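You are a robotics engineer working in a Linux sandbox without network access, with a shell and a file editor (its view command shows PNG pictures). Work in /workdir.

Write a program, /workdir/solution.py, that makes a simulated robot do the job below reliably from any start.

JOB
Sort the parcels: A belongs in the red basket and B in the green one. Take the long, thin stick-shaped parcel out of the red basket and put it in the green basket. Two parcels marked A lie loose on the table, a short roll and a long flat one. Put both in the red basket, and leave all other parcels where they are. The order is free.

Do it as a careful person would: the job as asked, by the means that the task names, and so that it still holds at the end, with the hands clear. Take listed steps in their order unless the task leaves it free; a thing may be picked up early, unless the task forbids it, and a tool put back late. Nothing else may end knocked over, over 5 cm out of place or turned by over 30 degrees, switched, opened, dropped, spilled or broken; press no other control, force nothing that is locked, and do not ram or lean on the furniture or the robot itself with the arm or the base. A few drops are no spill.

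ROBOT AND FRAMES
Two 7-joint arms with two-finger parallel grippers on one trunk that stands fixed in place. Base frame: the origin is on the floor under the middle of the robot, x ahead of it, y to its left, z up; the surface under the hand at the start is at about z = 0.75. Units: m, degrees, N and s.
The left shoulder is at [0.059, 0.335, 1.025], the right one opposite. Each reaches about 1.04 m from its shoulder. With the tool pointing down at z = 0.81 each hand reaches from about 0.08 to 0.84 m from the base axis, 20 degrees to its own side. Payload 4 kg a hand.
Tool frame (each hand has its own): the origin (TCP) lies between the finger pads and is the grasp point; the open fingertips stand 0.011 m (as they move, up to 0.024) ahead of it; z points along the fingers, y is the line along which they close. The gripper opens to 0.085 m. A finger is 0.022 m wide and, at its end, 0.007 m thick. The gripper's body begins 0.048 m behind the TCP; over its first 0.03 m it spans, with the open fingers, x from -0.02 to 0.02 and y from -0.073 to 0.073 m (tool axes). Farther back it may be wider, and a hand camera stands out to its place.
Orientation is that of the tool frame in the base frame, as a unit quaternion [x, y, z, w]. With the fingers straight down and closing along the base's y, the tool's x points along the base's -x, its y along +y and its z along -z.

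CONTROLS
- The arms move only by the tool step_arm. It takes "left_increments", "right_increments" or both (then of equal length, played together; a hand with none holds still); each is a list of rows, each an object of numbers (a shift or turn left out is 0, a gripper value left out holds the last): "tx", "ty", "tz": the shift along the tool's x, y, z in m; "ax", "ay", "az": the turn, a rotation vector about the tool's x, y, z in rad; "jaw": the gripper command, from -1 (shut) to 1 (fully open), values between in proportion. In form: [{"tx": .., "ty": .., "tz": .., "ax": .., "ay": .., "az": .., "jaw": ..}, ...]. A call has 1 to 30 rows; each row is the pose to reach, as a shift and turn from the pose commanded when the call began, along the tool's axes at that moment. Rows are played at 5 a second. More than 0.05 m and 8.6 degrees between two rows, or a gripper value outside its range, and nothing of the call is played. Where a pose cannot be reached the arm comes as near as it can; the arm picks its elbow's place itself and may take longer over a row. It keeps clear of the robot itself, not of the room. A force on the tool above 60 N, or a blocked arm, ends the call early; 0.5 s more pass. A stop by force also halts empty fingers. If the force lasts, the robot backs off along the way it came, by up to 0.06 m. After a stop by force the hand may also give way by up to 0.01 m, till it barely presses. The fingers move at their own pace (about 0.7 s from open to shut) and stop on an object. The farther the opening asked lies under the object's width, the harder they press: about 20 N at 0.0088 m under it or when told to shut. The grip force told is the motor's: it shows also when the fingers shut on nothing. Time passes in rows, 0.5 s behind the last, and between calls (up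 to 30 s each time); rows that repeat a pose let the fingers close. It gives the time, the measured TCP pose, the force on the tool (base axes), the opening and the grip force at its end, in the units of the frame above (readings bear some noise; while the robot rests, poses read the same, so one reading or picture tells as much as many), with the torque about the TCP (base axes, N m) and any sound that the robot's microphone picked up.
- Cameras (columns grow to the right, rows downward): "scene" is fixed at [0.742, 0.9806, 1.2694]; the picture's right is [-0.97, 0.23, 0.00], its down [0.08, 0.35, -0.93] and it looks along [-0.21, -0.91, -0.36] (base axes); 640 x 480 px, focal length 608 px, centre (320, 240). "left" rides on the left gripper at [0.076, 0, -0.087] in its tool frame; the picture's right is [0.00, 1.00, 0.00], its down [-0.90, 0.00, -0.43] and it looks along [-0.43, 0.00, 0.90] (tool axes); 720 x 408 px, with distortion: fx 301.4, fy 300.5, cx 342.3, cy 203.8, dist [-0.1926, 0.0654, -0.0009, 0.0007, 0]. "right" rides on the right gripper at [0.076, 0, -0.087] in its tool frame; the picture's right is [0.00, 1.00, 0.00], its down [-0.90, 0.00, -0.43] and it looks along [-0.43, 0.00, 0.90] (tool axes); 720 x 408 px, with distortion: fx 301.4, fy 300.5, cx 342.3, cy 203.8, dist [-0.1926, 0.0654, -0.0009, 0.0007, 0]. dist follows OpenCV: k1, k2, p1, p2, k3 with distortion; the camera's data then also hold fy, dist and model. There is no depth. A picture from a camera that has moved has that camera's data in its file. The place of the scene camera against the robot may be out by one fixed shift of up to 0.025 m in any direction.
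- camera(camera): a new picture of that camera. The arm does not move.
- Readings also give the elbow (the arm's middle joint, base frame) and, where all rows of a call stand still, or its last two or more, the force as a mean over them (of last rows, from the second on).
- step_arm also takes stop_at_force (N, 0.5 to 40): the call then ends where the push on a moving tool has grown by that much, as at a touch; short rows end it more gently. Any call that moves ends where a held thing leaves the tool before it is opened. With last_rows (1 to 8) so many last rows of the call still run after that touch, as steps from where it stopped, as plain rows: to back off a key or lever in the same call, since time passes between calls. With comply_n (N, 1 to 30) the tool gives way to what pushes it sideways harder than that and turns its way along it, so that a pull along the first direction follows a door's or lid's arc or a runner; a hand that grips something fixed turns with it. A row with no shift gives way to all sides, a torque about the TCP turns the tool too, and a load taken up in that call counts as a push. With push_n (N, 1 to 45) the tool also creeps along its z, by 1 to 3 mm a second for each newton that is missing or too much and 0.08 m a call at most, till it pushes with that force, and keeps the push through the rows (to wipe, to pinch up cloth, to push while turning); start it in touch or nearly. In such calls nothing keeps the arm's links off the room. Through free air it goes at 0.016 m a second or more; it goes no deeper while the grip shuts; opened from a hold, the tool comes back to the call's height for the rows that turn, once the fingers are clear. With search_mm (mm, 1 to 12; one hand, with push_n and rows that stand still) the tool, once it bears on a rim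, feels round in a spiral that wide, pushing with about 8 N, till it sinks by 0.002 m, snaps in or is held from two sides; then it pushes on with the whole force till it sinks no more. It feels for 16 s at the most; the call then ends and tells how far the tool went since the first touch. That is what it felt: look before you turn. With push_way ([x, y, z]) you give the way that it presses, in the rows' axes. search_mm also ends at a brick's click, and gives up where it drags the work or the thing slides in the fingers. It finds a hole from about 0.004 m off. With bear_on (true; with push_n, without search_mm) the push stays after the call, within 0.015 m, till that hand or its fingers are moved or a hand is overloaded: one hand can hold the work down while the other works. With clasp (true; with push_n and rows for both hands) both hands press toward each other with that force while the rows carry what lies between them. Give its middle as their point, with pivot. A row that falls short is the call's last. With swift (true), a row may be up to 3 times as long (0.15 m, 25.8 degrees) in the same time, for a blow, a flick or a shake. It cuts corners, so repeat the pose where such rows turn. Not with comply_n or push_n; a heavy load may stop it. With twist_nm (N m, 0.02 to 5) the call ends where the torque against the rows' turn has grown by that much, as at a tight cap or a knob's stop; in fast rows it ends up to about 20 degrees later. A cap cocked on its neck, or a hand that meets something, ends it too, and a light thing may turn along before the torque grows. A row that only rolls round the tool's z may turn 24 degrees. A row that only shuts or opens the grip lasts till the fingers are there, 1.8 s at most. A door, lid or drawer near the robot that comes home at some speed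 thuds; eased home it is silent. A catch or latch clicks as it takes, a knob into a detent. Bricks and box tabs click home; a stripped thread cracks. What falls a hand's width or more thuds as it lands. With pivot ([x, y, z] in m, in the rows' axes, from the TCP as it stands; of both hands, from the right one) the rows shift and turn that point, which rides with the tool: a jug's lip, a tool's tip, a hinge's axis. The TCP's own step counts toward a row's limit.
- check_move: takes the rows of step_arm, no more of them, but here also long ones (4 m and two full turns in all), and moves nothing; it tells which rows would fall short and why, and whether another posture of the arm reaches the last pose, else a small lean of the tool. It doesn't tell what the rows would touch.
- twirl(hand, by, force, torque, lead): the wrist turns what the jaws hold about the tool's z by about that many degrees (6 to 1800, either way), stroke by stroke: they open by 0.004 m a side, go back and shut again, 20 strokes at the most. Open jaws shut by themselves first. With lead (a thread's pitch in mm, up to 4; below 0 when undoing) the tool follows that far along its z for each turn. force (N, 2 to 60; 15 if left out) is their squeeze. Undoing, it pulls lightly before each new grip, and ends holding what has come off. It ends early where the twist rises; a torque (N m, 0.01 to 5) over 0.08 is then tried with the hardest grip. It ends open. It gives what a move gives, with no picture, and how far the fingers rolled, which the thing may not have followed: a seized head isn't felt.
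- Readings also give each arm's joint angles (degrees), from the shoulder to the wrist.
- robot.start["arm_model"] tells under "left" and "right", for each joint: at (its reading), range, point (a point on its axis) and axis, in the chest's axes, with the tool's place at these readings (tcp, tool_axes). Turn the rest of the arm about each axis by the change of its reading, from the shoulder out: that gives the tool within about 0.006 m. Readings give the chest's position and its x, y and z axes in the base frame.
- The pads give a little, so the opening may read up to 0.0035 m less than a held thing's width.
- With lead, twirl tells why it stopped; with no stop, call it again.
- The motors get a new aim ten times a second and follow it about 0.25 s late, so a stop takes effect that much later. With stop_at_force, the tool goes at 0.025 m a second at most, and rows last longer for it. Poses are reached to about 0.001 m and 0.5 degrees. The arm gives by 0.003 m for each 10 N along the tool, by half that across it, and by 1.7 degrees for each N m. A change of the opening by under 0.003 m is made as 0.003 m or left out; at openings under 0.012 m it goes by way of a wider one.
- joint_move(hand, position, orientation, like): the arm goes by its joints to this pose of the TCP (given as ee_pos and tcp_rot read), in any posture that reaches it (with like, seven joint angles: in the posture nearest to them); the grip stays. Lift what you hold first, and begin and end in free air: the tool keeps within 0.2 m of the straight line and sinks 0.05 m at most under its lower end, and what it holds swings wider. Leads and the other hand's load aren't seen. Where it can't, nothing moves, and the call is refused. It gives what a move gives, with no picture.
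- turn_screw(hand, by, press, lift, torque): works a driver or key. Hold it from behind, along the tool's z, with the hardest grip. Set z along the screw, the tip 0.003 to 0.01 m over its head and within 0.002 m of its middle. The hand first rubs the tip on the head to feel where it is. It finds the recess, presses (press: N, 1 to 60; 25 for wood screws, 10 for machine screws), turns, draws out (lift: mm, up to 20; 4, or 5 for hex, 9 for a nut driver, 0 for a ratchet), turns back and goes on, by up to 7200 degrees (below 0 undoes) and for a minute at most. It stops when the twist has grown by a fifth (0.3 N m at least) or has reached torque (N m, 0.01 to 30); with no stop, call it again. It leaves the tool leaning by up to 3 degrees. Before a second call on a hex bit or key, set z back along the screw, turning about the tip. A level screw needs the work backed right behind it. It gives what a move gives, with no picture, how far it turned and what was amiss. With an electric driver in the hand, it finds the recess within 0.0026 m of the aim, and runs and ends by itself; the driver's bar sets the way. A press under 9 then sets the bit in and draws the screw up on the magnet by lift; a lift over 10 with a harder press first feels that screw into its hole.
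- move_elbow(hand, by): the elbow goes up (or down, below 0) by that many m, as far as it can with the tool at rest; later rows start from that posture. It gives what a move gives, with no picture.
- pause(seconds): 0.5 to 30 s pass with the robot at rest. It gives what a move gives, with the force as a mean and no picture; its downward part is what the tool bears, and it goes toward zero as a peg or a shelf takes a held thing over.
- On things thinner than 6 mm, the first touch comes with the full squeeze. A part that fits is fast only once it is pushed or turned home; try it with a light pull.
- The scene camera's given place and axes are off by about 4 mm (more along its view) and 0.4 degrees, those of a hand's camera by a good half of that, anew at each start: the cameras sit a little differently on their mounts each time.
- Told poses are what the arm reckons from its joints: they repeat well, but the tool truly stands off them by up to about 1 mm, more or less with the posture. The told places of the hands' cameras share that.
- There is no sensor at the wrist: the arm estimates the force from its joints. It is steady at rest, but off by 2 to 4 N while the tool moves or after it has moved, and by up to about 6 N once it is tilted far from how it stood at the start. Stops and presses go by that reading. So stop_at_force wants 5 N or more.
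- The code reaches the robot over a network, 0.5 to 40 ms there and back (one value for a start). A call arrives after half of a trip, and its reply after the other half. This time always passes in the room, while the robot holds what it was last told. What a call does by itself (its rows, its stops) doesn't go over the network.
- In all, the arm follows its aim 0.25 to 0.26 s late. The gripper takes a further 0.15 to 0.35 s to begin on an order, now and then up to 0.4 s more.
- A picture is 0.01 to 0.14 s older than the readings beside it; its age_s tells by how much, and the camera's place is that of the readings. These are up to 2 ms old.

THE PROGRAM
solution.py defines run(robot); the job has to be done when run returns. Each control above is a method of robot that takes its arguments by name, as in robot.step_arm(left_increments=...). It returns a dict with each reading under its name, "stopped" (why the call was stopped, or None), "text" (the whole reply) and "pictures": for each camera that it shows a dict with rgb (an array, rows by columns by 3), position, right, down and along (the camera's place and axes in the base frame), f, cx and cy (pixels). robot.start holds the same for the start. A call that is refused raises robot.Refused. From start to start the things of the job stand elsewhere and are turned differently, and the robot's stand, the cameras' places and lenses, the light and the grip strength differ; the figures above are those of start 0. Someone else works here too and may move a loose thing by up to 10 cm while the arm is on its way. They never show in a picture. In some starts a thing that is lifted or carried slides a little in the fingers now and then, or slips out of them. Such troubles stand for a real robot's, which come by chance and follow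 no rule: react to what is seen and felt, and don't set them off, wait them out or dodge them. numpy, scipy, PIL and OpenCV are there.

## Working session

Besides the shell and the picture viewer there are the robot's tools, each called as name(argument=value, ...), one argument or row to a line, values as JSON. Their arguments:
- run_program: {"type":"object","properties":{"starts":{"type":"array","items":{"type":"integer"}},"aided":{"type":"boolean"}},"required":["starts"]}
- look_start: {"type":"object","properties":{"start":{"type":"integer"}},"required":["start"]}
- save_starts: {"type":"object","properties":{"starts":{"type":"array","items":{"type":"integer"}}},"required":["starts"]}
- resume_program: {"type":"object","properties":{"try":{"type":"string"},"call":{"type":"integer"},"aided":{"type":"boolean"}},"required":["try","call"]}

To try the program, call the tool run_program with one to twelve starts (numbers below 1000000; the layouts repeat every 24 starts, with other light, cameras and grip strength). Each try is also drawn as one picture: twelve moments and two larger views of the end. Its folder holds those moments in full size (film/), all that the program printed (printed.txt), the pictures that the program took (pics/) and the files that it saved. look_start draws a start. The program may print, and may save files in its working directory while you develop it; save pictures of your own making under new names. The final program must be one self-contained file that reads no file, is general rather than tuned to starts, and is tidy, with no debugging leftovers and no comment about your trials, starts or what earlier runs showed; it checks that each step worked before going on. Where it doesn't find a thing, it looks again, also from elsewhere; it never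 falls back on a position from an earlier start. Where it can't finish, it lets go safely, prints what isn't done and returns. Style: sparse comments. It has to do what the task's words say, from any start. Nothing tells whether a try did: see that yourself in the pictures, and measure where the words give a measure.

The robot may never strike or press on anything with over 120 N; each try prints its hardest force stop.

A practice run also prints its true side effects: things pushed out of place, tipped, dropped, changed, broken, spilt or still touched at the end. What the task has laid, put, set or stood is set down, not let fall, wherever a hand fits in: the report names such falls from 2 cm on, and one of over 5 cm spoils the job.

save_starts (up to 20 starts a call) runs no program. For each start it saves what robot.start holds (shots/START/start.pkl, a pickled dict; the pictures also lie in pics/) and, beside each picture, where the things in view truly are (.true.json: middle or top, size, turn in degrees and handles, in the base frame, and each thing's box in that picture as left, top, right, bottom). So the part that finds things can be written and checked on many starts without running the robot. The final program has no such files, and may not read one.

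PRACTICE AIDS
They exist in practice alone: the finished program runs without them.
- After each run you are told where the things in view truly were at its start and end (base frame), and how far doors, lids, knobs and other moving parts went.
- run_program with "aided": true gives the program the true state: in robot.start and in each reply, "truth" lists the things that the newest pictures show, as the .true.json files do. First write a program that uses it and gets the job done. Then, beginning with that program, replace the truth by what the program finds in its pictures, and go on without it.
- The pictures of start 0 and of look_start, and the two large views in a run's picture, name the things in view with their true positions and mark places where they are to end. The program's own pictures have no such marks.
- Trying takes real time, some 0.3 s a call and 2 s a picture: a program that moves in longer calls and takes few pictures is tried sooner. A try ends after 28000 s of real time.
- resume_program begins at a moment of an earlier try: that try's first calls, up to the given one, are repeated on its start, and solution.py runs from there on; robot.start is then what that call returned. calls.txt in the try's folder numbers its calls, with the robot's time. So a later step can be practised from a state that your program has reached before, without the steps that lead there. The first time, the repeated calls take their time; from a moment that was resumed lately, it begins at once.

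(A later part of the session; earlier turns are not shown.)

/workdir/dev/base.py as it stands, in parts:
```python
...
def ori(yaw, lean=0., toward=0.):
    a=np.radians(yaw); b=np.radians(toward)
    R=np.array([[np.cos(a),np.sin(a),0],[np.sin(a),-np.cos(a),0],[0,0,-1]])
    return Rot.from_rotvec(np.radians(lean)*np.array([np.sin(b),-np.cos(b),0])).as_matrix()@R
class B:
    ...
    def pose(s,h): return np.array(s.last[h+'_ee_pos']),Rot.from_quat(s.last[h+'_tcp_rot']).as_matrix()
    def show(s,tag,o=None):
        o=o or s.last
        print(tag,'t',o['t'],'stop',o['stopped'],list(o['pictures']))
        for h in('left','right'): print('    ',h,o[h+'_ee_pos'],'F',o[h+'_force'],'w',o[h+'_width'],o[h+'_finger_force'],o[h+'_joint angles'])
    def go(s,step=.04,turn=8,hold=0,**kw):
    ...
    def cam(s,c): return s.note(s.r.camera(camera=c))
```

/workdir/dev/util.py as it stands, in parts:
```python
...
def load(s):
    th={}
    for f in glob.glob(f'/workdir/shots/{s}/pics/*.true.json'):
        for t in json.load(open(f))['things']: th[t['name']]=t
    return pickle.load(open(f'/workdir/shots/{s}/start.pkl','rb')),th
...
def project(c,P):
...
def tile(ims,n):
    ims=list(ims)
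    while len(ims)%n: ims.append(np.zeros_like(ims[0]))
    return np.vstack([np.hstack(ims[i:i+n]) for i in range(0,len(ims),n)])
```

```bash
cd /workdir; ls runs/003_start0 runs/003_start0/pics; head -70 runs/003_start0/printed.txt | cut -c1-400; cat runs/003_start0/calls.txt | cut -c1-100; cd dev; python3 -c "
from util import *
f=sorted(glob.glob('../runs/003_start0/pics/*left.png'))[1:]
cv2.imwrite('/tmp/a.png',tile([cv2.imread(x) for x in f],2))
f=sorted(glob.glob('../runs/003_start0/pics/*right.png'))[1:]
cv2.imwrite('/tmp/b.png',tile([cv2.imread(x) for x in f],2))
"
```

```text
runs/003_start0:
calls.txt
film
film.png
pics
printed.txt
solution.py

runs/003_start0/pics:
000_left.json
000_left.png
000_right.json
000_right.png
000_scene.json
000_scene.png
004_left.json
004_left.png
005_right.json
005_right.png
007_left.json
007_left.png
008_right.json
008_right.png
010_left.json
010_left.png
011_right.json
011_right.png
014_left.json
014_left.png
015_right.json
015_right.png
017_left.json
017_left.png
018_right.json
018_right.png
020_left.json
020_left.png
021_right.json
021_right.png
025_left.json
025_left.png
027_scene.json
027_scene.png
029_scene.json
029_scene.png
031_scene.json
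031_scene.png
033_left.json
033_left.png
[{'name': 'thin stick parcel', 'centre': [0.744, 0.134, 0.766], 'size': [0.183, 0.029, 0.024], 'yaw': -20.0, 'tilt': 180, 'foot_top_z': [0.754, 0.778]}, {'name': 'green basket', 'top': [0.876, -0.257, 0.754], 'size': [0.32, 0.244], 'yaw': -131.0}, {'name': 'long flat parcel', 'centre': [0.402, 0.092, 0.76], 'size': [0.227, 0.091, 0.02], 'yaw': -83.0, 'tilt': 0, 'foot_top_z': [0.75, 0.77]}, {'name'
1.7312304973602295 t: 3.0
left_ee_pos: [0.4501, 0.3002, 1.1006]
left_tcp_rot: [0.708, -0.707, -0.003, 0.0]
left_force: [-1.0, 0.2, 0.9]
left_wrist_torque: [-0.01, -0.24, 0.25]
left_width: 0.0851
left_finger_force: 0.0
left_joint angles: [-17.4, 12.8, -27.9, 83.5, 6.1, 85.4, 79.4]
left_elbow: [0.144, 0.363, 1.4359]
right_ee_pos: [0.4503, -0.3, 1.1001]
right_tcp_rot: [0.707, 0.707, 0.001, -0.003]
right_force: [0.0, 0.1, 0.7]
right_wrist_torque: [-0.17, 0.13, -0.18]
right_width: 0.0851
right_finger_force: 0.0
right_joint angles: [-11.1, 11.8, -19.2, 83.9, 3.6, 85.0, 82.0]
right_elbow: [0.1419, -0.3521, 1.4371]
left joints allow a turn about the tool's z of: [100.0, -260.0]
right joints allow a turn about the tool's z of: [260.0, -100.0]
chest position: [0.0001, -0.0001, 1.0249]
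chest axes: [[1.0, 0.0, 0.0], [0.0, 1.0, 0.0], [0.0, 0.0, 1.0]] dict_keys(['stopped', 'text', 't', 'left_ee_pos', 'left_tcp_rot', 'left_force', 'left_wrist_torque', 'left_width', 'left_finger_force', 'left_joint angles', 'left_elbow', 'right_ee_pos', 'right_tcp_rot', 'right_force', 'right_wrist_torque', 'right_width', 'right_finger_force', 'right_joint angles', 'right_elbow', "left joints allow a 
a t 3.0 stop None []
     left [0.4501, 0.3002, 1.1006] F [-1.0, 0.2, 0.9] w 0.0851 0.0 [-17.4, 12.8, -27.9, 83.5, 6.1, 85.4, 79.4]
     right [0.4503, -0.3, 1.1001] F [0.0, 0.1, 0.7] w 0.0851 0.0 [-11.1, 11.8, -19.2, 83.9, 3.6, 85.0, 82.0]
b t 5.9 stop None []
     left [0.4498, 0.2995, 1.1502] F [0.8, -0.8, 1.2] w 0.0851 0.0 [-22.6, -7.6, -24.1, 98.9, -2.5, 62.8, -1.4]
     right [0.4493, -0.2992, 1.15] F [0.4, -1.1, -0.6] w 0.0851 0.0 [-14.2, -7.3, -17.4, 99.0, -0.6, 62.9, -3.6]
0.600839376449585 taken dict_keys(['stopped', 'text', 'taken', 'truth', 'pictures'])
v t 9.4 stop None []
     left [0.723, 0.1949, 0.9804] F [0.0, -0.3, 1.0] w 0.0851 0.1 [1.9, 36.3, -22.2, 78.4, 32.6, 41.8, -36.5]
     right [0.8366, -0.257, 0.9804] F [-0.3, -1.5, -1.8] w 0.0851 0.1 [0.8, 49.9, -15.5, 50.5, 20.5, 52.0, -16.2]
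v t 10.4 stop None []
     left [0.7229, 0.2451, 0.9803] F [-0.6, -0.8, 2.1] w 0.0851 0.1 [-4.9, 35.2, -23.8, 81.0, 30.5, 39.3, -30.5]
     right [0.8362, -0.2069, 0.9807] F [0.1, -2.3, 0.8] w 0.0851 0.1 [6.1, 50.9, -13.8, 48.0, 21.0, 53.5, -20.4]
v t 12.4 stop None []
     left [0.7238, 0.1457, 0.9787] F [-0.6, 0.1, 1.5] w 0.0851 0.0 [8.4, 38.4, -21.1, 74.5, 34.9, 45.2, -42.1]
     right [0.8358, -0.3074, 0.9788] F [-0.1, -0.1, 1.6] w 0.0851 0.1 [-4.9, 49.2, -17.0, 52.5, 18.4, 50.1, -11.1]
v t 14.1 stop None []
     left [0.6729, 0.1936, 0.9801] F [-0.2, 0.3, 1.1] w 0.0851 0.1 [2.8, 30.4, -21.5, 88.6, 33.8, 38.3, -41.5]
     right [0.7867, -0.2573, 0.9806] F [0.3, -0.2, -0.8] w 0.0851 0.1 [0.2, 42.1, -14.3, 65.7, 19.9, 44.5, -19.3]
v t 16.1 stop None []
     left [0.7023, 0.1459, 0.9004] F [-0.1, -0.1, 1.1] w 0.0851 0.0 [12.0, 40.2, -14.3, 86.1, 39.4, 31.5, -50.5]
     right [0.8157, -0.3058, 0.9009] F [-0.8, -2.3, 0.3] w 0.0851 0.0 [-4.6, 49.8, -14.3, 66.2, 20.0, 35.8, -14.9]
hover t 20.9 stop None []
     left [0.4022, 0.0924, 0.7994] F [-0.5, 0.2, 0.4] w 0.0851 0.1 [18.6, 37.7, -23.5, 110.3, 24.5, 37.0, -64.8]
     right [0.4518, -0.2999, 1.1002] F [-0.2, -0.7, -0.1] w 0.0851 0.1 [-13.4, 12.4, -22.5, 83.5, 4.7, 85.1, -8.8]
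touch t 22.9 stop stopped in row 7 (left hand): the force on the tool changed by as much as was asked; the commanded pose now lies on the row's line, as far along as the tool got []
     left [0.4021, 0.0926, 0.7807] F [-0.2, 0.5, 1.3] w 0.0851 0.0 [19.4, 39.7, -22.0, 111.2, 25.6, 33.8, -65.2]
     right [0.4518, -0.2997, 1.1003] F [-0.8, -0.6, 0.1] w 0.0851 0.1 [-13.4, 12.4, -22.5, 83.5, 4.7, 85.1, -8.8]
t: 22.9
left_ee_pos: [0.4021, 0.0926, 0.7807]
left_tcp_rot: [0.998, 0.06, 0.0, 0.0]
left_force: [-0.2, 0.5, 1.3]
left_wrist_torque: [0.13, -0.07, 0.07]
left_width: 0.0851
left_finger_force: 0.0
left_joint angles: [19.4, 39.7, -22.0, 111.2, 25.6, 33.8, -65.2]
left_elbow: [0.314, 0.247, 1.3498]
right_ee_pos: [0.4518, -0.2997, 1.1003]
right_tcp_rot: [1.0, 0.002, -0.001, -0.001]
right_force: [-0.8, -0.6, 0.1]
right_wrist_torque: [-0.09, -0.15, -0.22]
right_width: 0.0851
right_finger_force: 0.1
right_joint angles: [-13.4, 12.4, -22.5, 83.5, 4.7, 85.1, -8.8]
right_elbow: [0.144, -0.3559, 1.436]
left joints allow a turn about the tool's z of: [280.0, -190.0]
chest position: [0.0001, -0.0001, 1.0249]
chest axes: [[1.0, 0.0, 0.0], [0.0, 1.0, 0.0], [0.0, 0.0, 1.0]]
1 3.0 s step_arm
2 5.9 s step_arm
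3 5.9 s camera
4 5.9 s camera
5 9.4 s step_arm
6 9.4 s camera
7 9.5 s camera
8 10.4 s step_arm
9 10.4 s camera
10 10.5 s camera
11 12.4 s step_arm
12 12.4 s camera
13 12.4 s camera
14 14.1 s step_arm
15 14.1 s camera
16 14.2 s camera
17 16.1 s step_arm
18 16.1 s camera
19 16.1 s camera
20 19.6 s step_arm
21 20.9 s step_arm
22 20.9 s camera
23 22.9 s step_arm
24 22.9 s camera
25 26.2 s step_arm
26 26.2 s camera
27 28.6 s step_arm
28 28.6 s camera
29 30.1 s step_arm
30 30.1 s camera
```

View /tmp/a.png

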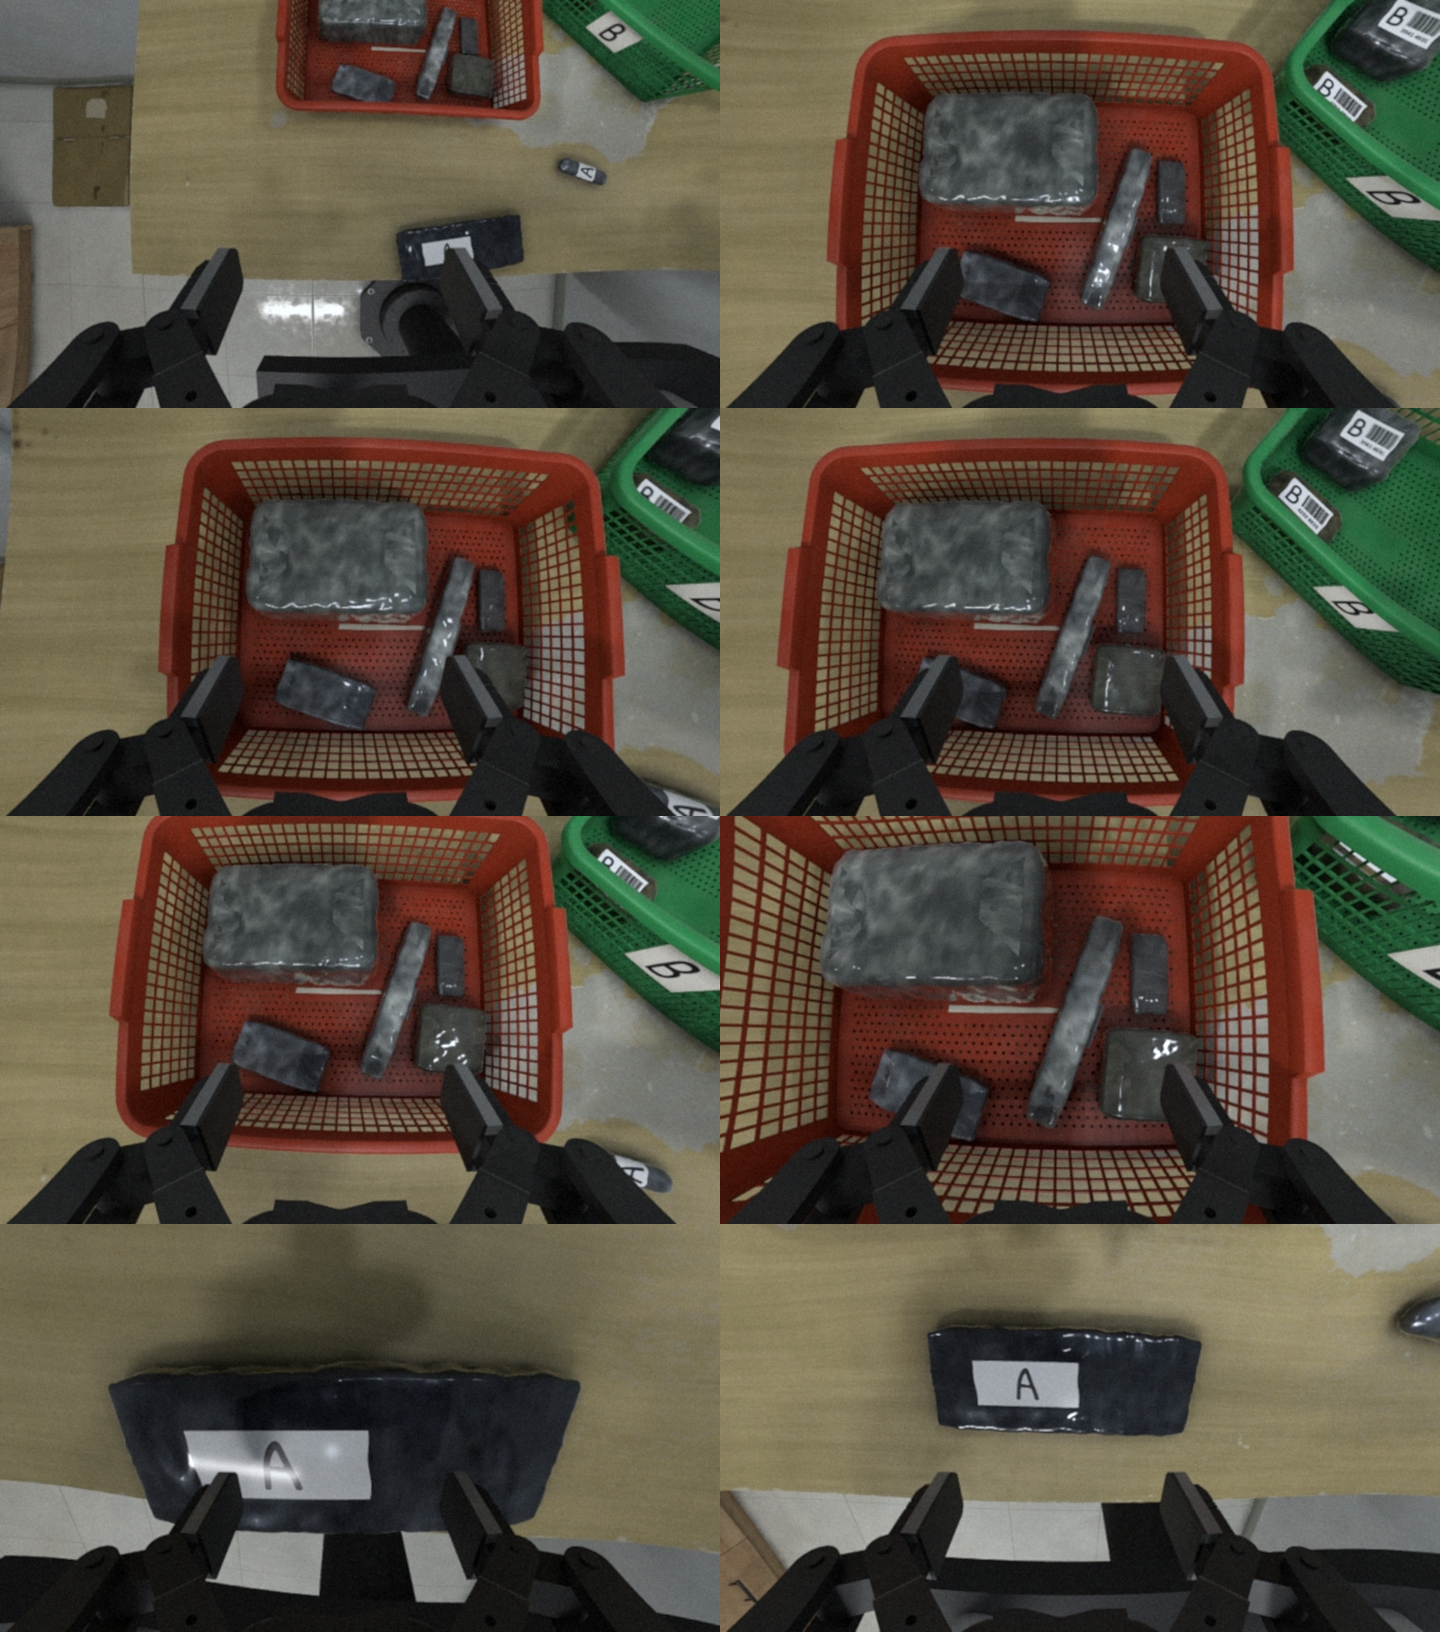

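View /tmp/b.png

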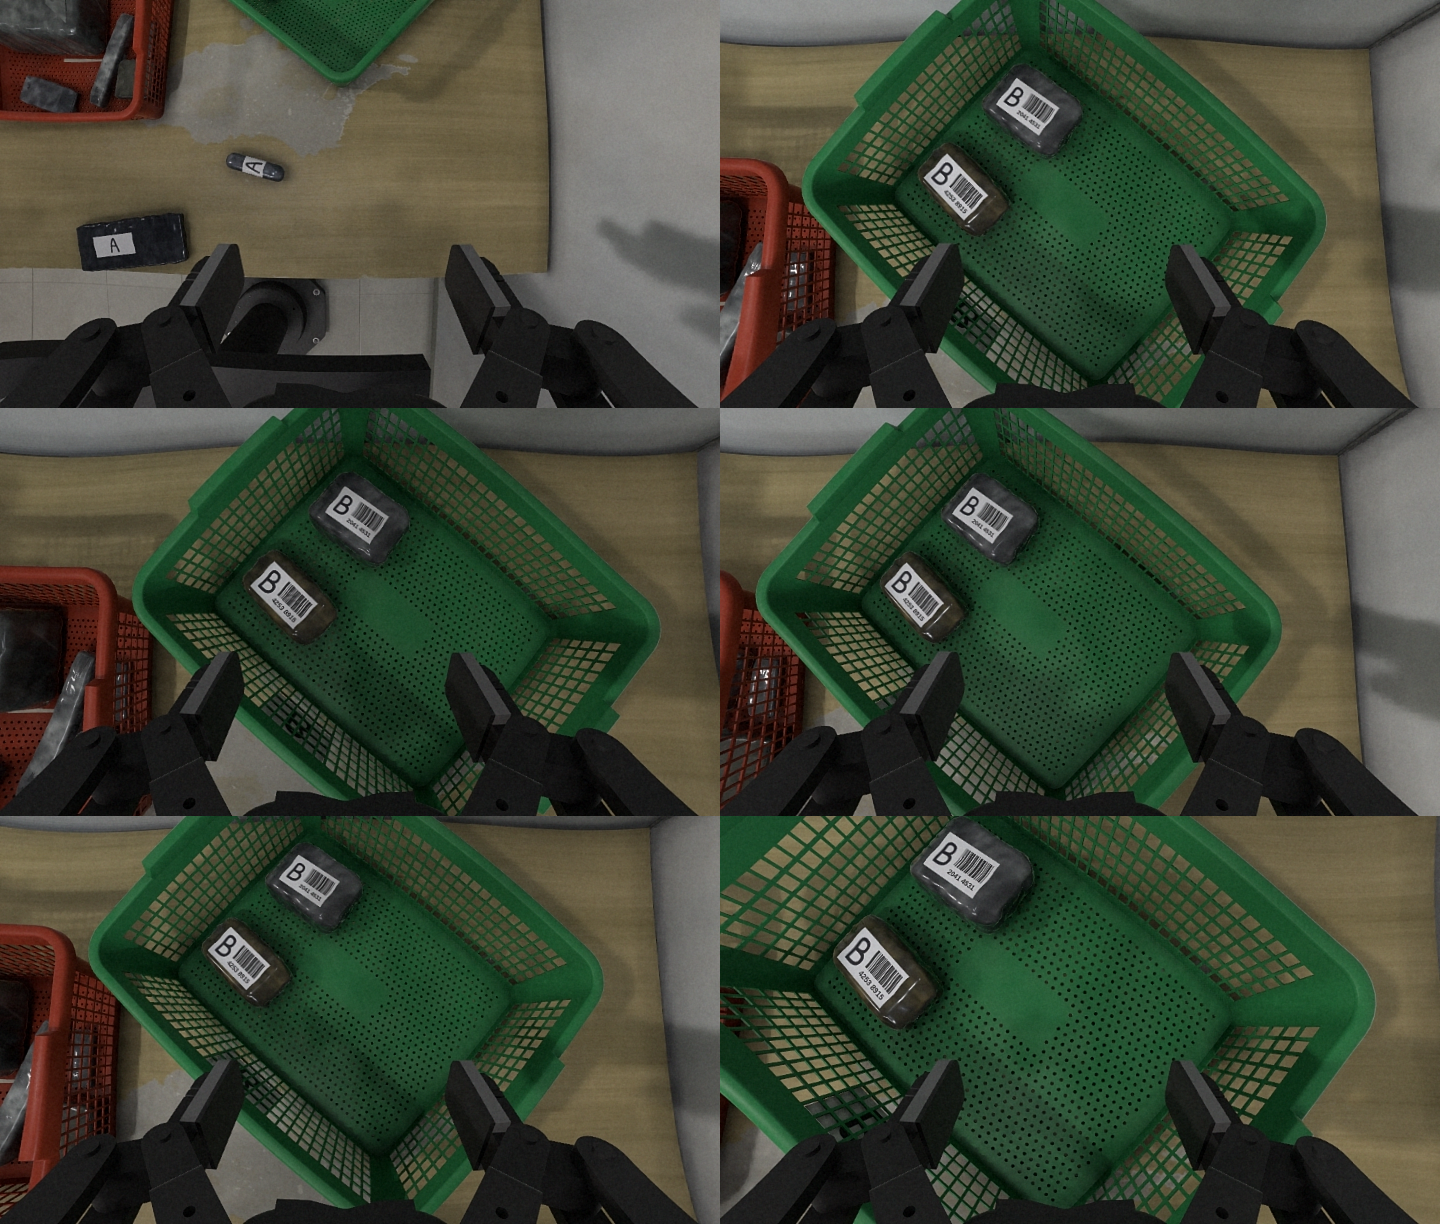

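View /workdir/runs/003_start0/film.png

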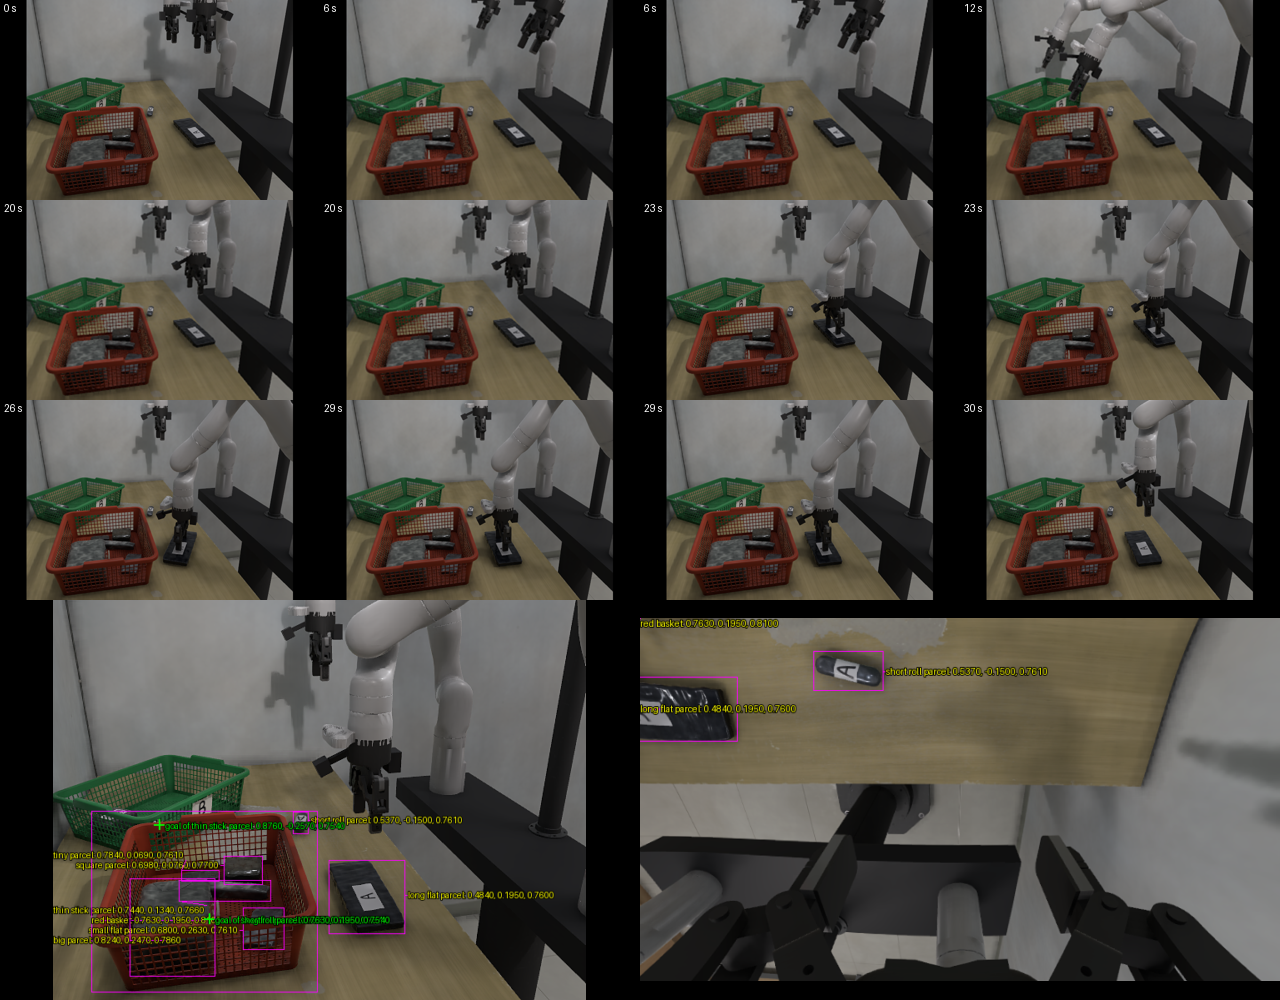

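```bash
cd /workdir; cat dev/base.py - > solution.py <<'E'
def run(robot):
    b=B(robot); b.cam('scene')
    red=np.array(b.truth['red basket'].get('top') or b.truth['red basket']['centre'])
    b.go(right=([.45,-.35,.82],ori(0)))
    for w in (.085,.07,.055,.04,.025,0):
        b.go(right=([.45,-.35,.79],ori(0),w),hold=5)
        b.go(right=([.45,-.35,.75],ori(0)),step=.003,stop_at_force=6); print(w,b.last['right_width'],b.pose('right')[0][2]-.75)
    b.go(right=([.45,-.35,.9],ori(0)))
    for w in (.085,.045,0):
        b.go(right=([.5,-.35,.82],ori(0,25),w),hold=5); b.cam('right')
    b.go(right=([.45,-.35,.9],ori(0)))
    f=b.truth['long flat parcel']; c=np.array(f['centre']); yaw=(f['yaw']+180)%180-90
    u=np.array([-np.sin(np.radians(yaw)),np.cos(np.radians(yaw)),0]); Z=np.array([0,0,1.]); c[2]=0
    RL,RR=ori(yaw-90),ori(yaw,25,yaw)
    pl=c+u*(.1135+.011)+Z*.7755; pr=c-u*(.1135+.007)+Z*.779
    b.go(left=(pl+.01*u+.08*Z,RL,.045),right=(pr-.01*u+.08*Z,RR,0)); b.show('above')
    b.go(left=(pl+.01*u,RL),right=(pr-.01*u,RR),step=.015); b.show('down'); b.cam('scene'); b.cam('left'); b.cam('right')
    b.go(left=(pl+.001*u,RL),right=(pr-.001*u,RR),step=.002); b.show('in')
    o=b.go(left=(None,None),right=(None,None),hold=8,clasp=True,push_n=12); b.show('clasp'); print(o['text'][-400:])
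    b.cam('scene'); print(b.truth['long flat parcel'])
    def sh(d,**k):
        o=b.go(left=(b.pose('left')[0]+d,None),right=(b.pose('right')[0]+d,None),**k); b.show('shift'); print(o['left_wrist_torque'],o['right_wrist_torque']); b.cam('scene'); print(b.truth['long flat parcel'])
    sh(Z*.03,step=.005)
    sh(Z*.11,step=.015)
    b.cam('left'); b.cam('right')
    sh(np.array([red[0]-.06-c[0],red[1]+.005-c[1],0]),step=.015)
    sh(-Z*.13,step=.005,stop_at_force=5)
    b.cam('left'); b.cam('right')
    b.go(left=(b.pose('left')[0]+.008*u,None),right=(b.pose('right')[0]-.008*u,None),step=.001); b.show('rel')
    sh(Z*.18,step=.02); b.cam('left'); b.cam('right'); print(b.truth)
E
```

```text
(no output)
```

resume_program(
  try="003_start0",
  call=30,
  aided=true,
)

```text
start 0: the program ran to its end; ended at 94 s after 47 calls; force stops 0; side effects: none; picture: runs/004_start0/film.png
truly, at the start (base frame, m): thin stick parcel middle [0.744, 0.134, 0.766], turned -20.0 degrees; green basket top [0.876, -0.257, 0.754], turned -131.0 degrees; long flat parcel middle [0.402, 0.092, 0.76], turned -83.0 degrees; red basket top [0.763, 0.195, 0.754], turned -91.0 degrees; short roll parcel middle [0.537, -0.15, 0.761], turned -106.0 degrees
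truly, at the end (base frame, m): thin stick parcel middle [0.744, 0.134, 0.766], turned -20.0 degrees; green basket top [0.876, -0.257, 0.754], turned -131.0 degrees; long flat parcel middle [0.705, 0.203, 0.786], turned -91.0 degrees; red basket top [0.763, 0.195, 0.754], turned -91.0 degrees; short roll parcel middle [0.537, -0.15, 0.761], turned -106.0 degrees; square parcel middle [0.698, 0.076, 0.77], turned -96.0 degrees; small flat parcel middle [0.68, 0.263, 0.761], turned -109.0 degrees; red basket middle [0.763, 0.195, 0.81], turned -91.0 degrees; tiny parcel middle [0.784, 0.069, 0.761], turned -2.0 degrees; big parcel middle [0.824, 0.247, 0.786], turned -92.0 degrees; parcel 4253 8915 middle [0.897, -0.148, 0.771], turned -134.0 degrees; green basket middle [0.876, -0.257, 0.81], turned -131.0 degrees
]}
rel t 91.0 stop None []
     left [0.7084, 0.3356, 0.8097] F [0.2, -0.4, 0.4] w 0.0452 0.1 [-16.2, 66.1, -46.1, 53.4, 43.8, 74.6, 70.4]
     right [0.7022, 0.0687, 0.8145] F [1.0, 1.0, 1.0] w 0.0 16.0 [39.2, 61.1, 1.8, 54.0, 20.7, 47.7, -52.5]
shift t 93.5 stop None []
     left [0.7082, 0.3352, 0.991] F [0.6, 0.0, -0.3] w 0.0452 0.1 [-10.8, 57.6, -46.1, 32.7, 38.5, 97.8, 79.1]
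     right [0.7015, 0.0683, 0.9935] F [0.7, -1.0, -0.1] w 0.0 16.2 [38.5, 53.4, 0.0, 37.0, 17.6, 71.2, -43.6]
[0.01, 0.06, 0.14] [0.1, 0.16, -0.05]
{'name': 'long flat parcel', 'centre': [0.705, 0.203, 0.786], 'size': [0.227, 0.091, 0.02], 'yaw': -91.0, 'tilt': 5, 'foot_top_z': [0.766, 0.806]}
{'thin stick parcel': {'name': 'thin stick parcel', 'centre': [0.744, 0.134, 0.766], 'size': [0.183, 0.029, 0.024], 'yaw': -20.0, 'tilt': 180, 'foot_top_z': [0.754, 0.778]}, 'green basket': {'name': 'green basket', 'centre': [0.876, -0.257, 0.81], 'size': [0.394, 0.314, 0.12], 'yaw': -131.0, 'tilt': 0, 'foot_top_z': [0.75, 0.87]}, 'long flat parcel': {'name': 'long flat parcel', 'centre': [0.705, 0.203, 0.786], 'size': [0.227, 0.091, 0.02], 'yaw': -91.0, 'tilt': 5, 'foot_top_z': [0.766, 0.806]}, 'red basket': {'name': 'red basket', 'centre': [0.763, 0.195, 0.81], 'size': [0.394, 0.314, 0.12], 'yaw': -91.0, 'tilt': 0, 'foot_top_z': [0.75, 0.87]}, 'short roll parcel': {'name': 'short roll parcel', 'centre': [0.537, -0.15, 0.761], 'size': [0.107, 0.029, 0.022], 'yaw': -106.0, 'tilt': 0, 'foot_top_z': [0.75, 0.772]}, 'small flat parcel': {'name': 'small flat parcel', 'centre': [0.68, 0.263, 0.761], 'size': [0.105, 0.055, 0.015], 'yaw': -109.0, 'tilt': 180, 'foot_top_z': [0.754, 0.769]}, 'square parcel': {'name': 'square parcel', 'centre': [0.698, 0.076, 0.77], 'size': [0.077, 0.073, 0.032], 'yaw': -96.0, 'tilt': 180, 'foot_top_z': [0.754, 0.786]}, 'tiny parcel': {'name': 'tiny parcel', 'centre': [0.784, 0.069, 0.761], 'size': [0.073, 0.033, 0.014], 'yaw': -2.0, 'tilt': 180, 'foot_top_z': [0.754, 0.768]}, 'big parcel': {'name': 'big parcel', 'centre': [0.824, 0.247, 0.786], 'size': [0.19, 0.126, 0.064], 'yaw': -92.0, 'tilt': 180, 'foot_top_z': [0.754, 0.818]}, 'parcel 4253 8915': {'name':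 'parcel 4253 8915', 'centre': [0.897, -0.148, 0.771], 'size': [0.109, 0.06, 0.034], 'yaw': -134.0, 'tilt': 0, 'foot_top_z': [0.754, 0.788]}, 'parcel 2041 4531': {'name': 'parcel 2041 4531', 'centre': [0.983, -0.224, 0.775], 'size': [0.102, 0.073, 0.042], 'yaw': -127.0, 'tilt': 0, 'foot_top_z': [0.754, 0.796]}}
```

```bash
cd /workdir; cut -c1-260 runs/004_start0/printed.txt; cd dev; python3 -c "
from util import *
f=sorted(glob.glob('../runs/004_start0/pics/*t.png'))[-11:]
print(f)
cv2.imwrite('/tmp/a.png',tile([cv2.resize(cv2.imread(x),None,fx=.7,fy=.7) for x in f],3))
f=sorted(glob.glob('../runs/004_start0/pics/*scene.png'))
cv2.imwrite('/tmp/b.png',tile([cv2.imread(f[i])*1.5 for i in (-7,-4,-3,-2)],2))
"
```

```text
0.085 0.0851 0.010800000000000032
0.07 0.0703 0.016199999999999992
0.055 0.0551 0.020100000000000007
0.04 0.0403 0.022499999999999964
0.025 0.0251 0.023900000000000032
0 0.0 0.02400000000000002
above t 69.8 stop None []
     left [0.4883, 0.3291, 0.8552] F [0.3, -0.1, 0.3] w 0.0452 0.0 [-33.9, 41.7, -53.2, 104.7, 40.7, 54.8, 54.9]
     right [0.4817, 0.0645, 0.8564] F [1.3, -1.0, -0.1] w 0.0 16.2 [58.1, 39.1, 6.5, 94.0, 29.0, 36.3, -77.6]
down t 71.5 stop None []
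     left [0.489, 0.3293, 0.7753] F [-1.0, -0.8, -0.1] w 0.0452 0.0 [-29.0, 48.9, -45.2, 108.2, 49.4, 44.8, 47.9]
     right [0.4787, 0.0651, 0.7793] F [0.9, -0.9, 1.8] w 0.0 16.3 [59.8, 46.7, 9.4, 97.2, 32.3, 25.7, -84.3]
in t 73.1 stop None []
     left [0.4885, 0.3222, 0.7759] F [0.0, 2.8, -0.1] w 0.0452 0.6 [-27.8, 48.7, -44.9, 108.4, 49.3, 44.7, 46.6]
     right [0.4802, 0.0714, 0.7789] F [1.2, -5.5, 2.4] w 0.0 15.9 [60.6, 47.4, 9.7, 95.9, 32.2, 26.5, -84.7]
clasp t 75.5 stop None []
     left [0.4885, 0.3214, 0.776] F [0.5, 9.8, 0.2] w 0.0456 0.4 [-27.2, 48.5, -44.6, 108.3, 49.4, 44.8, 45.9]
     right [0.4815, 0.0709, 0.7789] F [-0.5, -12.0, 3.9] w 0.0 16.3 [60.5, 47.7, 9.5, 95.0, 32.0, 27.9, -84.2]
e: [0.03, 0.03, -0.04]
right_width: 0.0
right_finger_force: 16.3
right_joint angles: [60.5, 47.7, 9.5, 95.0, 32.0, 27.9, -84.2]
right_elbow: [0.2181, -0.0609, 1.307]
left joints allow a turn about the tool's z of: [150.0, -320.0]
right joints allow a turn about the tool's z of: [170.0, -290.0]
chest position: [0.0001, -0.0001, 1.0249]
chest axes: [[1.0, 0.0, 0.0], [0.0, 1.0, 0.0], [0.0, 0.0, 1.0]]
{'name': 'long flat parcel', 'centre': [0.485, 0.197, 0.76], 'size': [0.227, 0.091, 0.02], 'yaw': -91.0, 'tilt': 0, 'foot_top_z': [0.75, 0.77]}
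shift t 77.4 stop None []
     left [0.4884, 0.3211, 0.8058] F [-0.4, 9.8, -0.7] w 0.0456 0.6 [-28.9, 45.7, -47.5, 107.2, 45.8, 48.6, 48.7]
     right [0.4814, 0.0711, 0.806] F [-0.3, -9.9, -1.3] w 0.0 15.8 [59.8, 44.9, 8.2, 94.3, 31.0, 31.5, -82.0]
[0.03, -0.16, 0.46] [-0.35, -0.08, -0.37]
{'name': 'long flat parcel', 'centre': [0.484, 0.197, 0.788], 'size': [0.227, 0.091, 0.02], 'yaw': -91.0, 'tilt': 1, 'foot_top_z': [0.777, 0.8]}
shift t 79.6 stop None []
     left [0.4883, 0.3214, 0.9156] F [1.1, 7.7, 0.1] w 0.0456 0.6 [-35.1, 36.7, -57.4, 100.0, 35.0, 63.1, 57.5]
     right [0.4811, 0.0708, 0.917] F [0.5, -8.4, -1.4] w 0.0 16.3 [57.1, 34.6, 4.0, 88.9, 26.7, 45.8, -73.1]
[0.14, 0.03, 0.41] [-0.19, 0.12, -0.38]
{'name': 'long flat parcel', 'centre': [0.484, 0.196, 0.899], 'size': [0.227, 0.091, 0.02], 'yaw': -91.0, 'tilt': 0, 'foot_top_z': [0.888, 0.91]}
shift t 83.2 stop None []
     left [0.707, 0.3268, 0.9155] F [1.3, 7.3, -0.2] w 0.0456 0.2 [-14.0, 60.1, -48.1, 44.9, 40.7, 87.0, 73.5]
     right [0.7015, 0.0761, 0.9179] F [-0.7, -9.3, -0.7] w 0.0 15.8 [38.8, 56.1, -0.4, 45.2, 19.6, 61.2, -48.0]
[0.11, 0.13, 0.46] [-0.14, -0.13, 0.07]
{'name': 'long flat parcel', 'centre': [0.704, 0.202, 0.899], 'size': [0.227, 0.091, 0.02], 'yaw': -91.0, 'tilt': 0, 'foot_top_z': [0.889, 0.909]}
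shift t 88.4 stop stopped in row 23 (right hand): the force on the tool changed by as much as was asked; the commanded pose now lies on the row's line, as far along as the tool got []
     left [0.7079, 0.327, 0.8096] F [-0.1, -0.3, 0.2] w 0.0452 0.0 [-15.5, 66.1, -46.1, 53.5, 43.9, 74.7, 69.5]
     right [0.702, 0.0767, 0.8143] F [0.6, 0.0, 1.7] w 0.0 16.3 [39.7, 61.9, 1.8, 52.3, 20.6, 48.7, -52.6]
[0.15, -0.04, -0.01] [-0.25, 0.29, -0.06]
{'name': 'long flat parcel', 'centre': [0.705, 0.202, 0.79], 'size': [0.227, 0.091, 0.02], 'yaw': -91.0, 'tilt': 3, 'foot_top_z': [0.774, 0.806]}
rel t 91.0 stop None []
     left [0.7084, 0.3356, 0.8097] F [0.2, -0.4, 0.4] w 0.0452 0.1 [-16.2, 66.1, -46.1, 53.4, 43.8, 74.6, 70.4]
     right [0.7022, 0.0687, 0.8145] F [1.0, 1.0, 1.0] w 0.0 16.0 [39.2, 61.1, 1.8, 54.0, 20.7, 47.7, -52.5]
shift t 93.5 stop None []
     left [0.7082, 0.3352, 0.991] F [0.6, 0.0, -0.3] w 0.0452 0.1 [-10.8, 57.6, -46.1, 32.7, 38.5, 97.8, 79.1]
     right [0.7015, 0.0683, 0.9935] F [0.7, -1.0, -0.1] w 0.0 16.2 [38.5, 53.4, 0.0, 37.0, 17.6, 71.2, -43.6]
[0.01, 0.06, 0.14] [0.1, 0.16, -0.05]
{'name': 'long flat parcel', 'centre': [0.705, 0.203, 0.786], 'size': [0.227, 0.091, 0.02], 'yaw': -91.0, 'tilt': 5, 'foot_top_z': [0.766, 0.806]}
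{'thin stick parcel': {'name': 'thin stick parcel', 'centre': [0.744, 0.134, 0.766], 'size': [0.183, 0.029, 0.024], 'yaw': -20.0, 'tilt': 180, 'foot_top_z': [0.754, 0.778]}, 'green basket': {'name': 'green basket', 'centre': [0.876, -0.257, 0.81], 'size': [0.3
['../runs/004_start0/pics/057_right.png', '../runs/004_start0/pics/059_right.png', '../runs/004_start0/pics/061_right.png', '../runs/004_start0/pics/067_left.png', '../runs/004_start0/pics/068_right.png', '../runs/004_start0/pics/076_left.png', '../runs/004_start0/pics/077_right.png', '../runs/004_start0/pics/083_left.png', '../runs/004_start0/pics/084_right.png', '../runs/004_start0/pics/089_left.png', '../runs/004_start0/pics/090_right.png'][ WARN:0@0.461] global loadsave.cpp:1063 imwrite_ Unsupported depth image for selected encoder is fallbacked to CV_8U.
```

View /tmp/a.png

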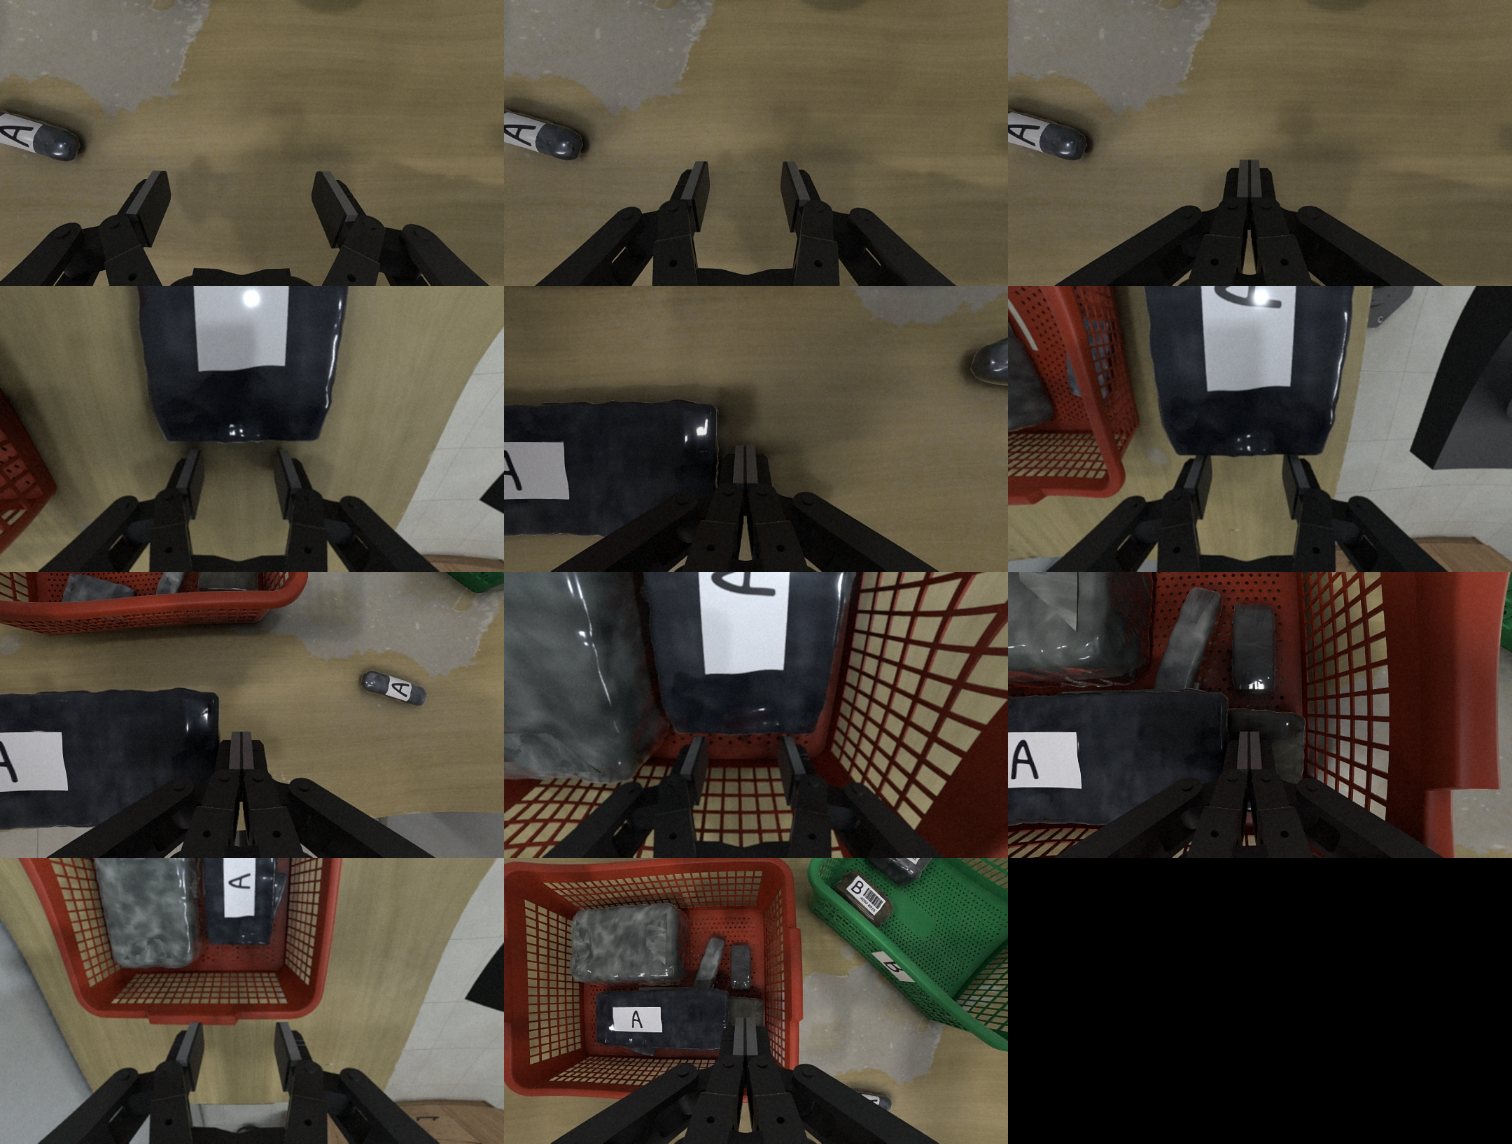

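View /tmp/b.png

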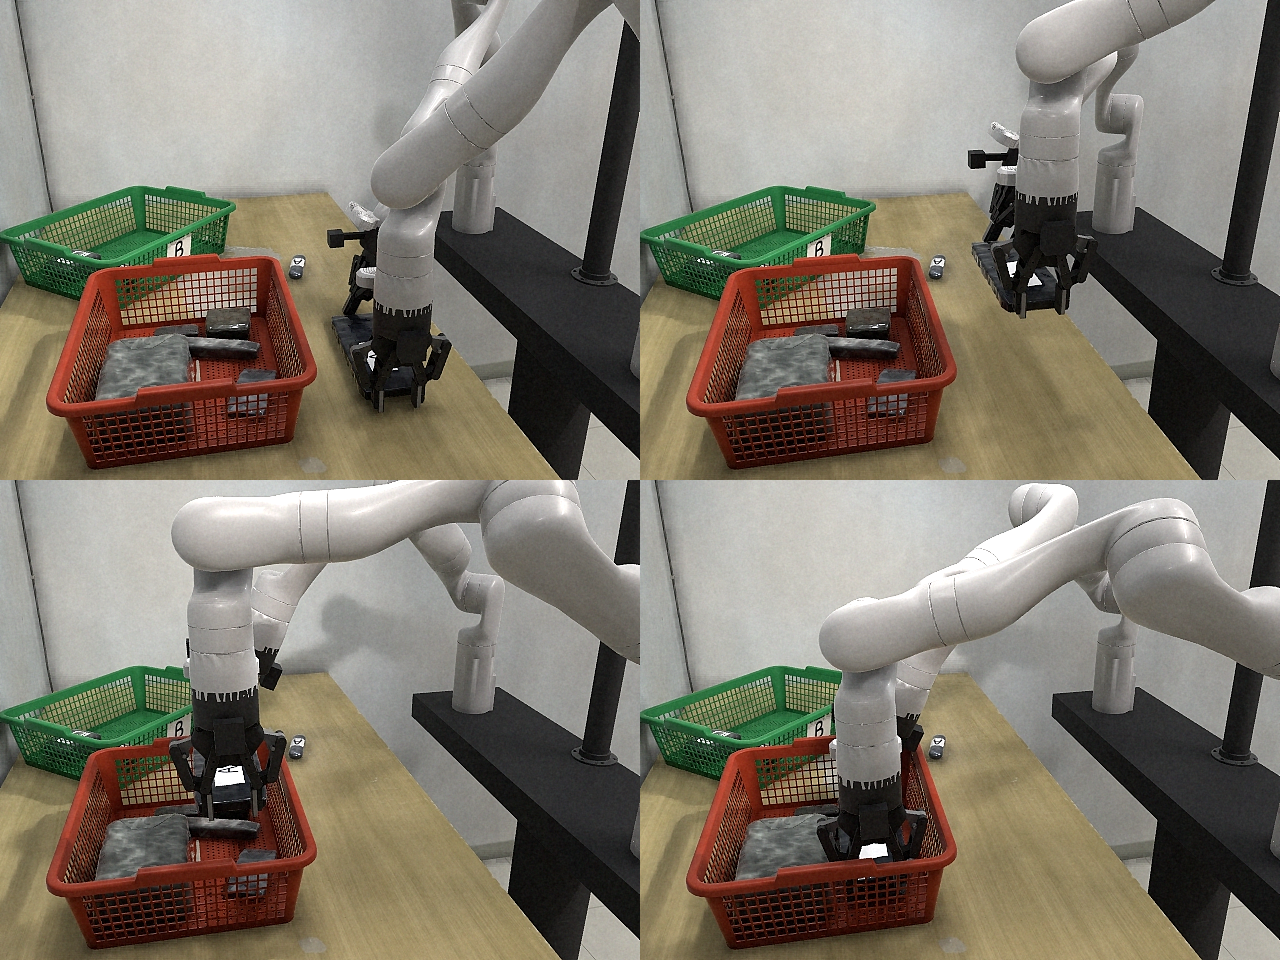

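```bash
cd /workdir; cat dev/base.py - > solution.py <<'E'
import json
def run(robot):
    b=B(robot)
    b.go(left=([.40,.33,1.15],ori(-90)),right=([.40,-.3,1.15],ori(90)))
    b.go(left=([.38,.33,1.12],ori(0,25)),right=([.38,-.28,1.12],ori(0,25)),hold=2); b.cam('left'); b.cam('right')
    b.go(left=([.68,.22,1.10],ori(0,35)),right=([.68,-.28,1.10],ori(0,35)),hold=2); b.show('far'); b.cam('left'); b.cam('right')
    red=np.array(b.truth['red basket'].get('top') or b.truth['red basket']['centre'])
    gr=np.array(b.truth['green basket'].get('top') or b.truth['green basket']['centre'])
    for dx,dy,z in((-.09,0,.99),(-.09,.05,.99),(-.09,-.05,.99),(-.14,0,.99),(-.04,0,.99)):
        b.go(left=([red[0]+dx,red[1]+dy,z],ori(0,32)),right=([gr[0]+dx,gr[1]+dy,z],ori(0,32)),hold=2)
        b.cam('left');b.cam('right')
    f=b.truth['long flat parcel']['centre']; r=b.truth['short roll parcel']['centre']
    b.go(left=([f[0]-.05,f[1],.95],ori(0,25)),right=([.35,-.42,1.1],ori(0,10)),hold=2); b.show('flat'); b.cam('left')
    b.go(left=([.35,.45,1.1],ori(0,10)))
    for dx,dy in((0,0),(0,.05),(-.05,0)):
        b.go(right=([r[0]-.05+dx,r[1]+dy,.95],ori(0,25)),hold=2); b.cam('right')
    b.show('roll')
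    json.dump(b.truth,open('truth.json','w'))
E
cd dev; python3 -c "
from util import *
ims=[]
for s,h in((2,'left'),(6,'left'),(22,'left')):
    d,th=load(s); c=d['pictures']['scene']; p=np.array(d[h+'_ee_pos'])
    A,B=np.meshgrid(np.arange(-.1,.15,.0005),np.arange(-.26,.04,.0005))
    P=p+np.stack([-A,0*A,-B],-1); uv=project(c,P).astype(np.float32)
    im=cv2.remap(np.ascontiguousarray(c['rgb'][:,:,::-1]),uv[...,0],uv[...,1],cv2.INTER_CUBIC); im=(255*(im/255.)**.6).astype(np.uint8)
    for k in range(0,600,40):
        cv2.line(im,(k,0),(k,600),(0,255,0) if k==200 else (200,120,0),1); cv2.line(im,(0,k),(600,k),(0,255,0) if k==520 else (200,120,0),1)
    ims.append(im)
cv2.imwrite('/tmp/a.png',tile(ims,3))
"
```

```text
(no output)
```

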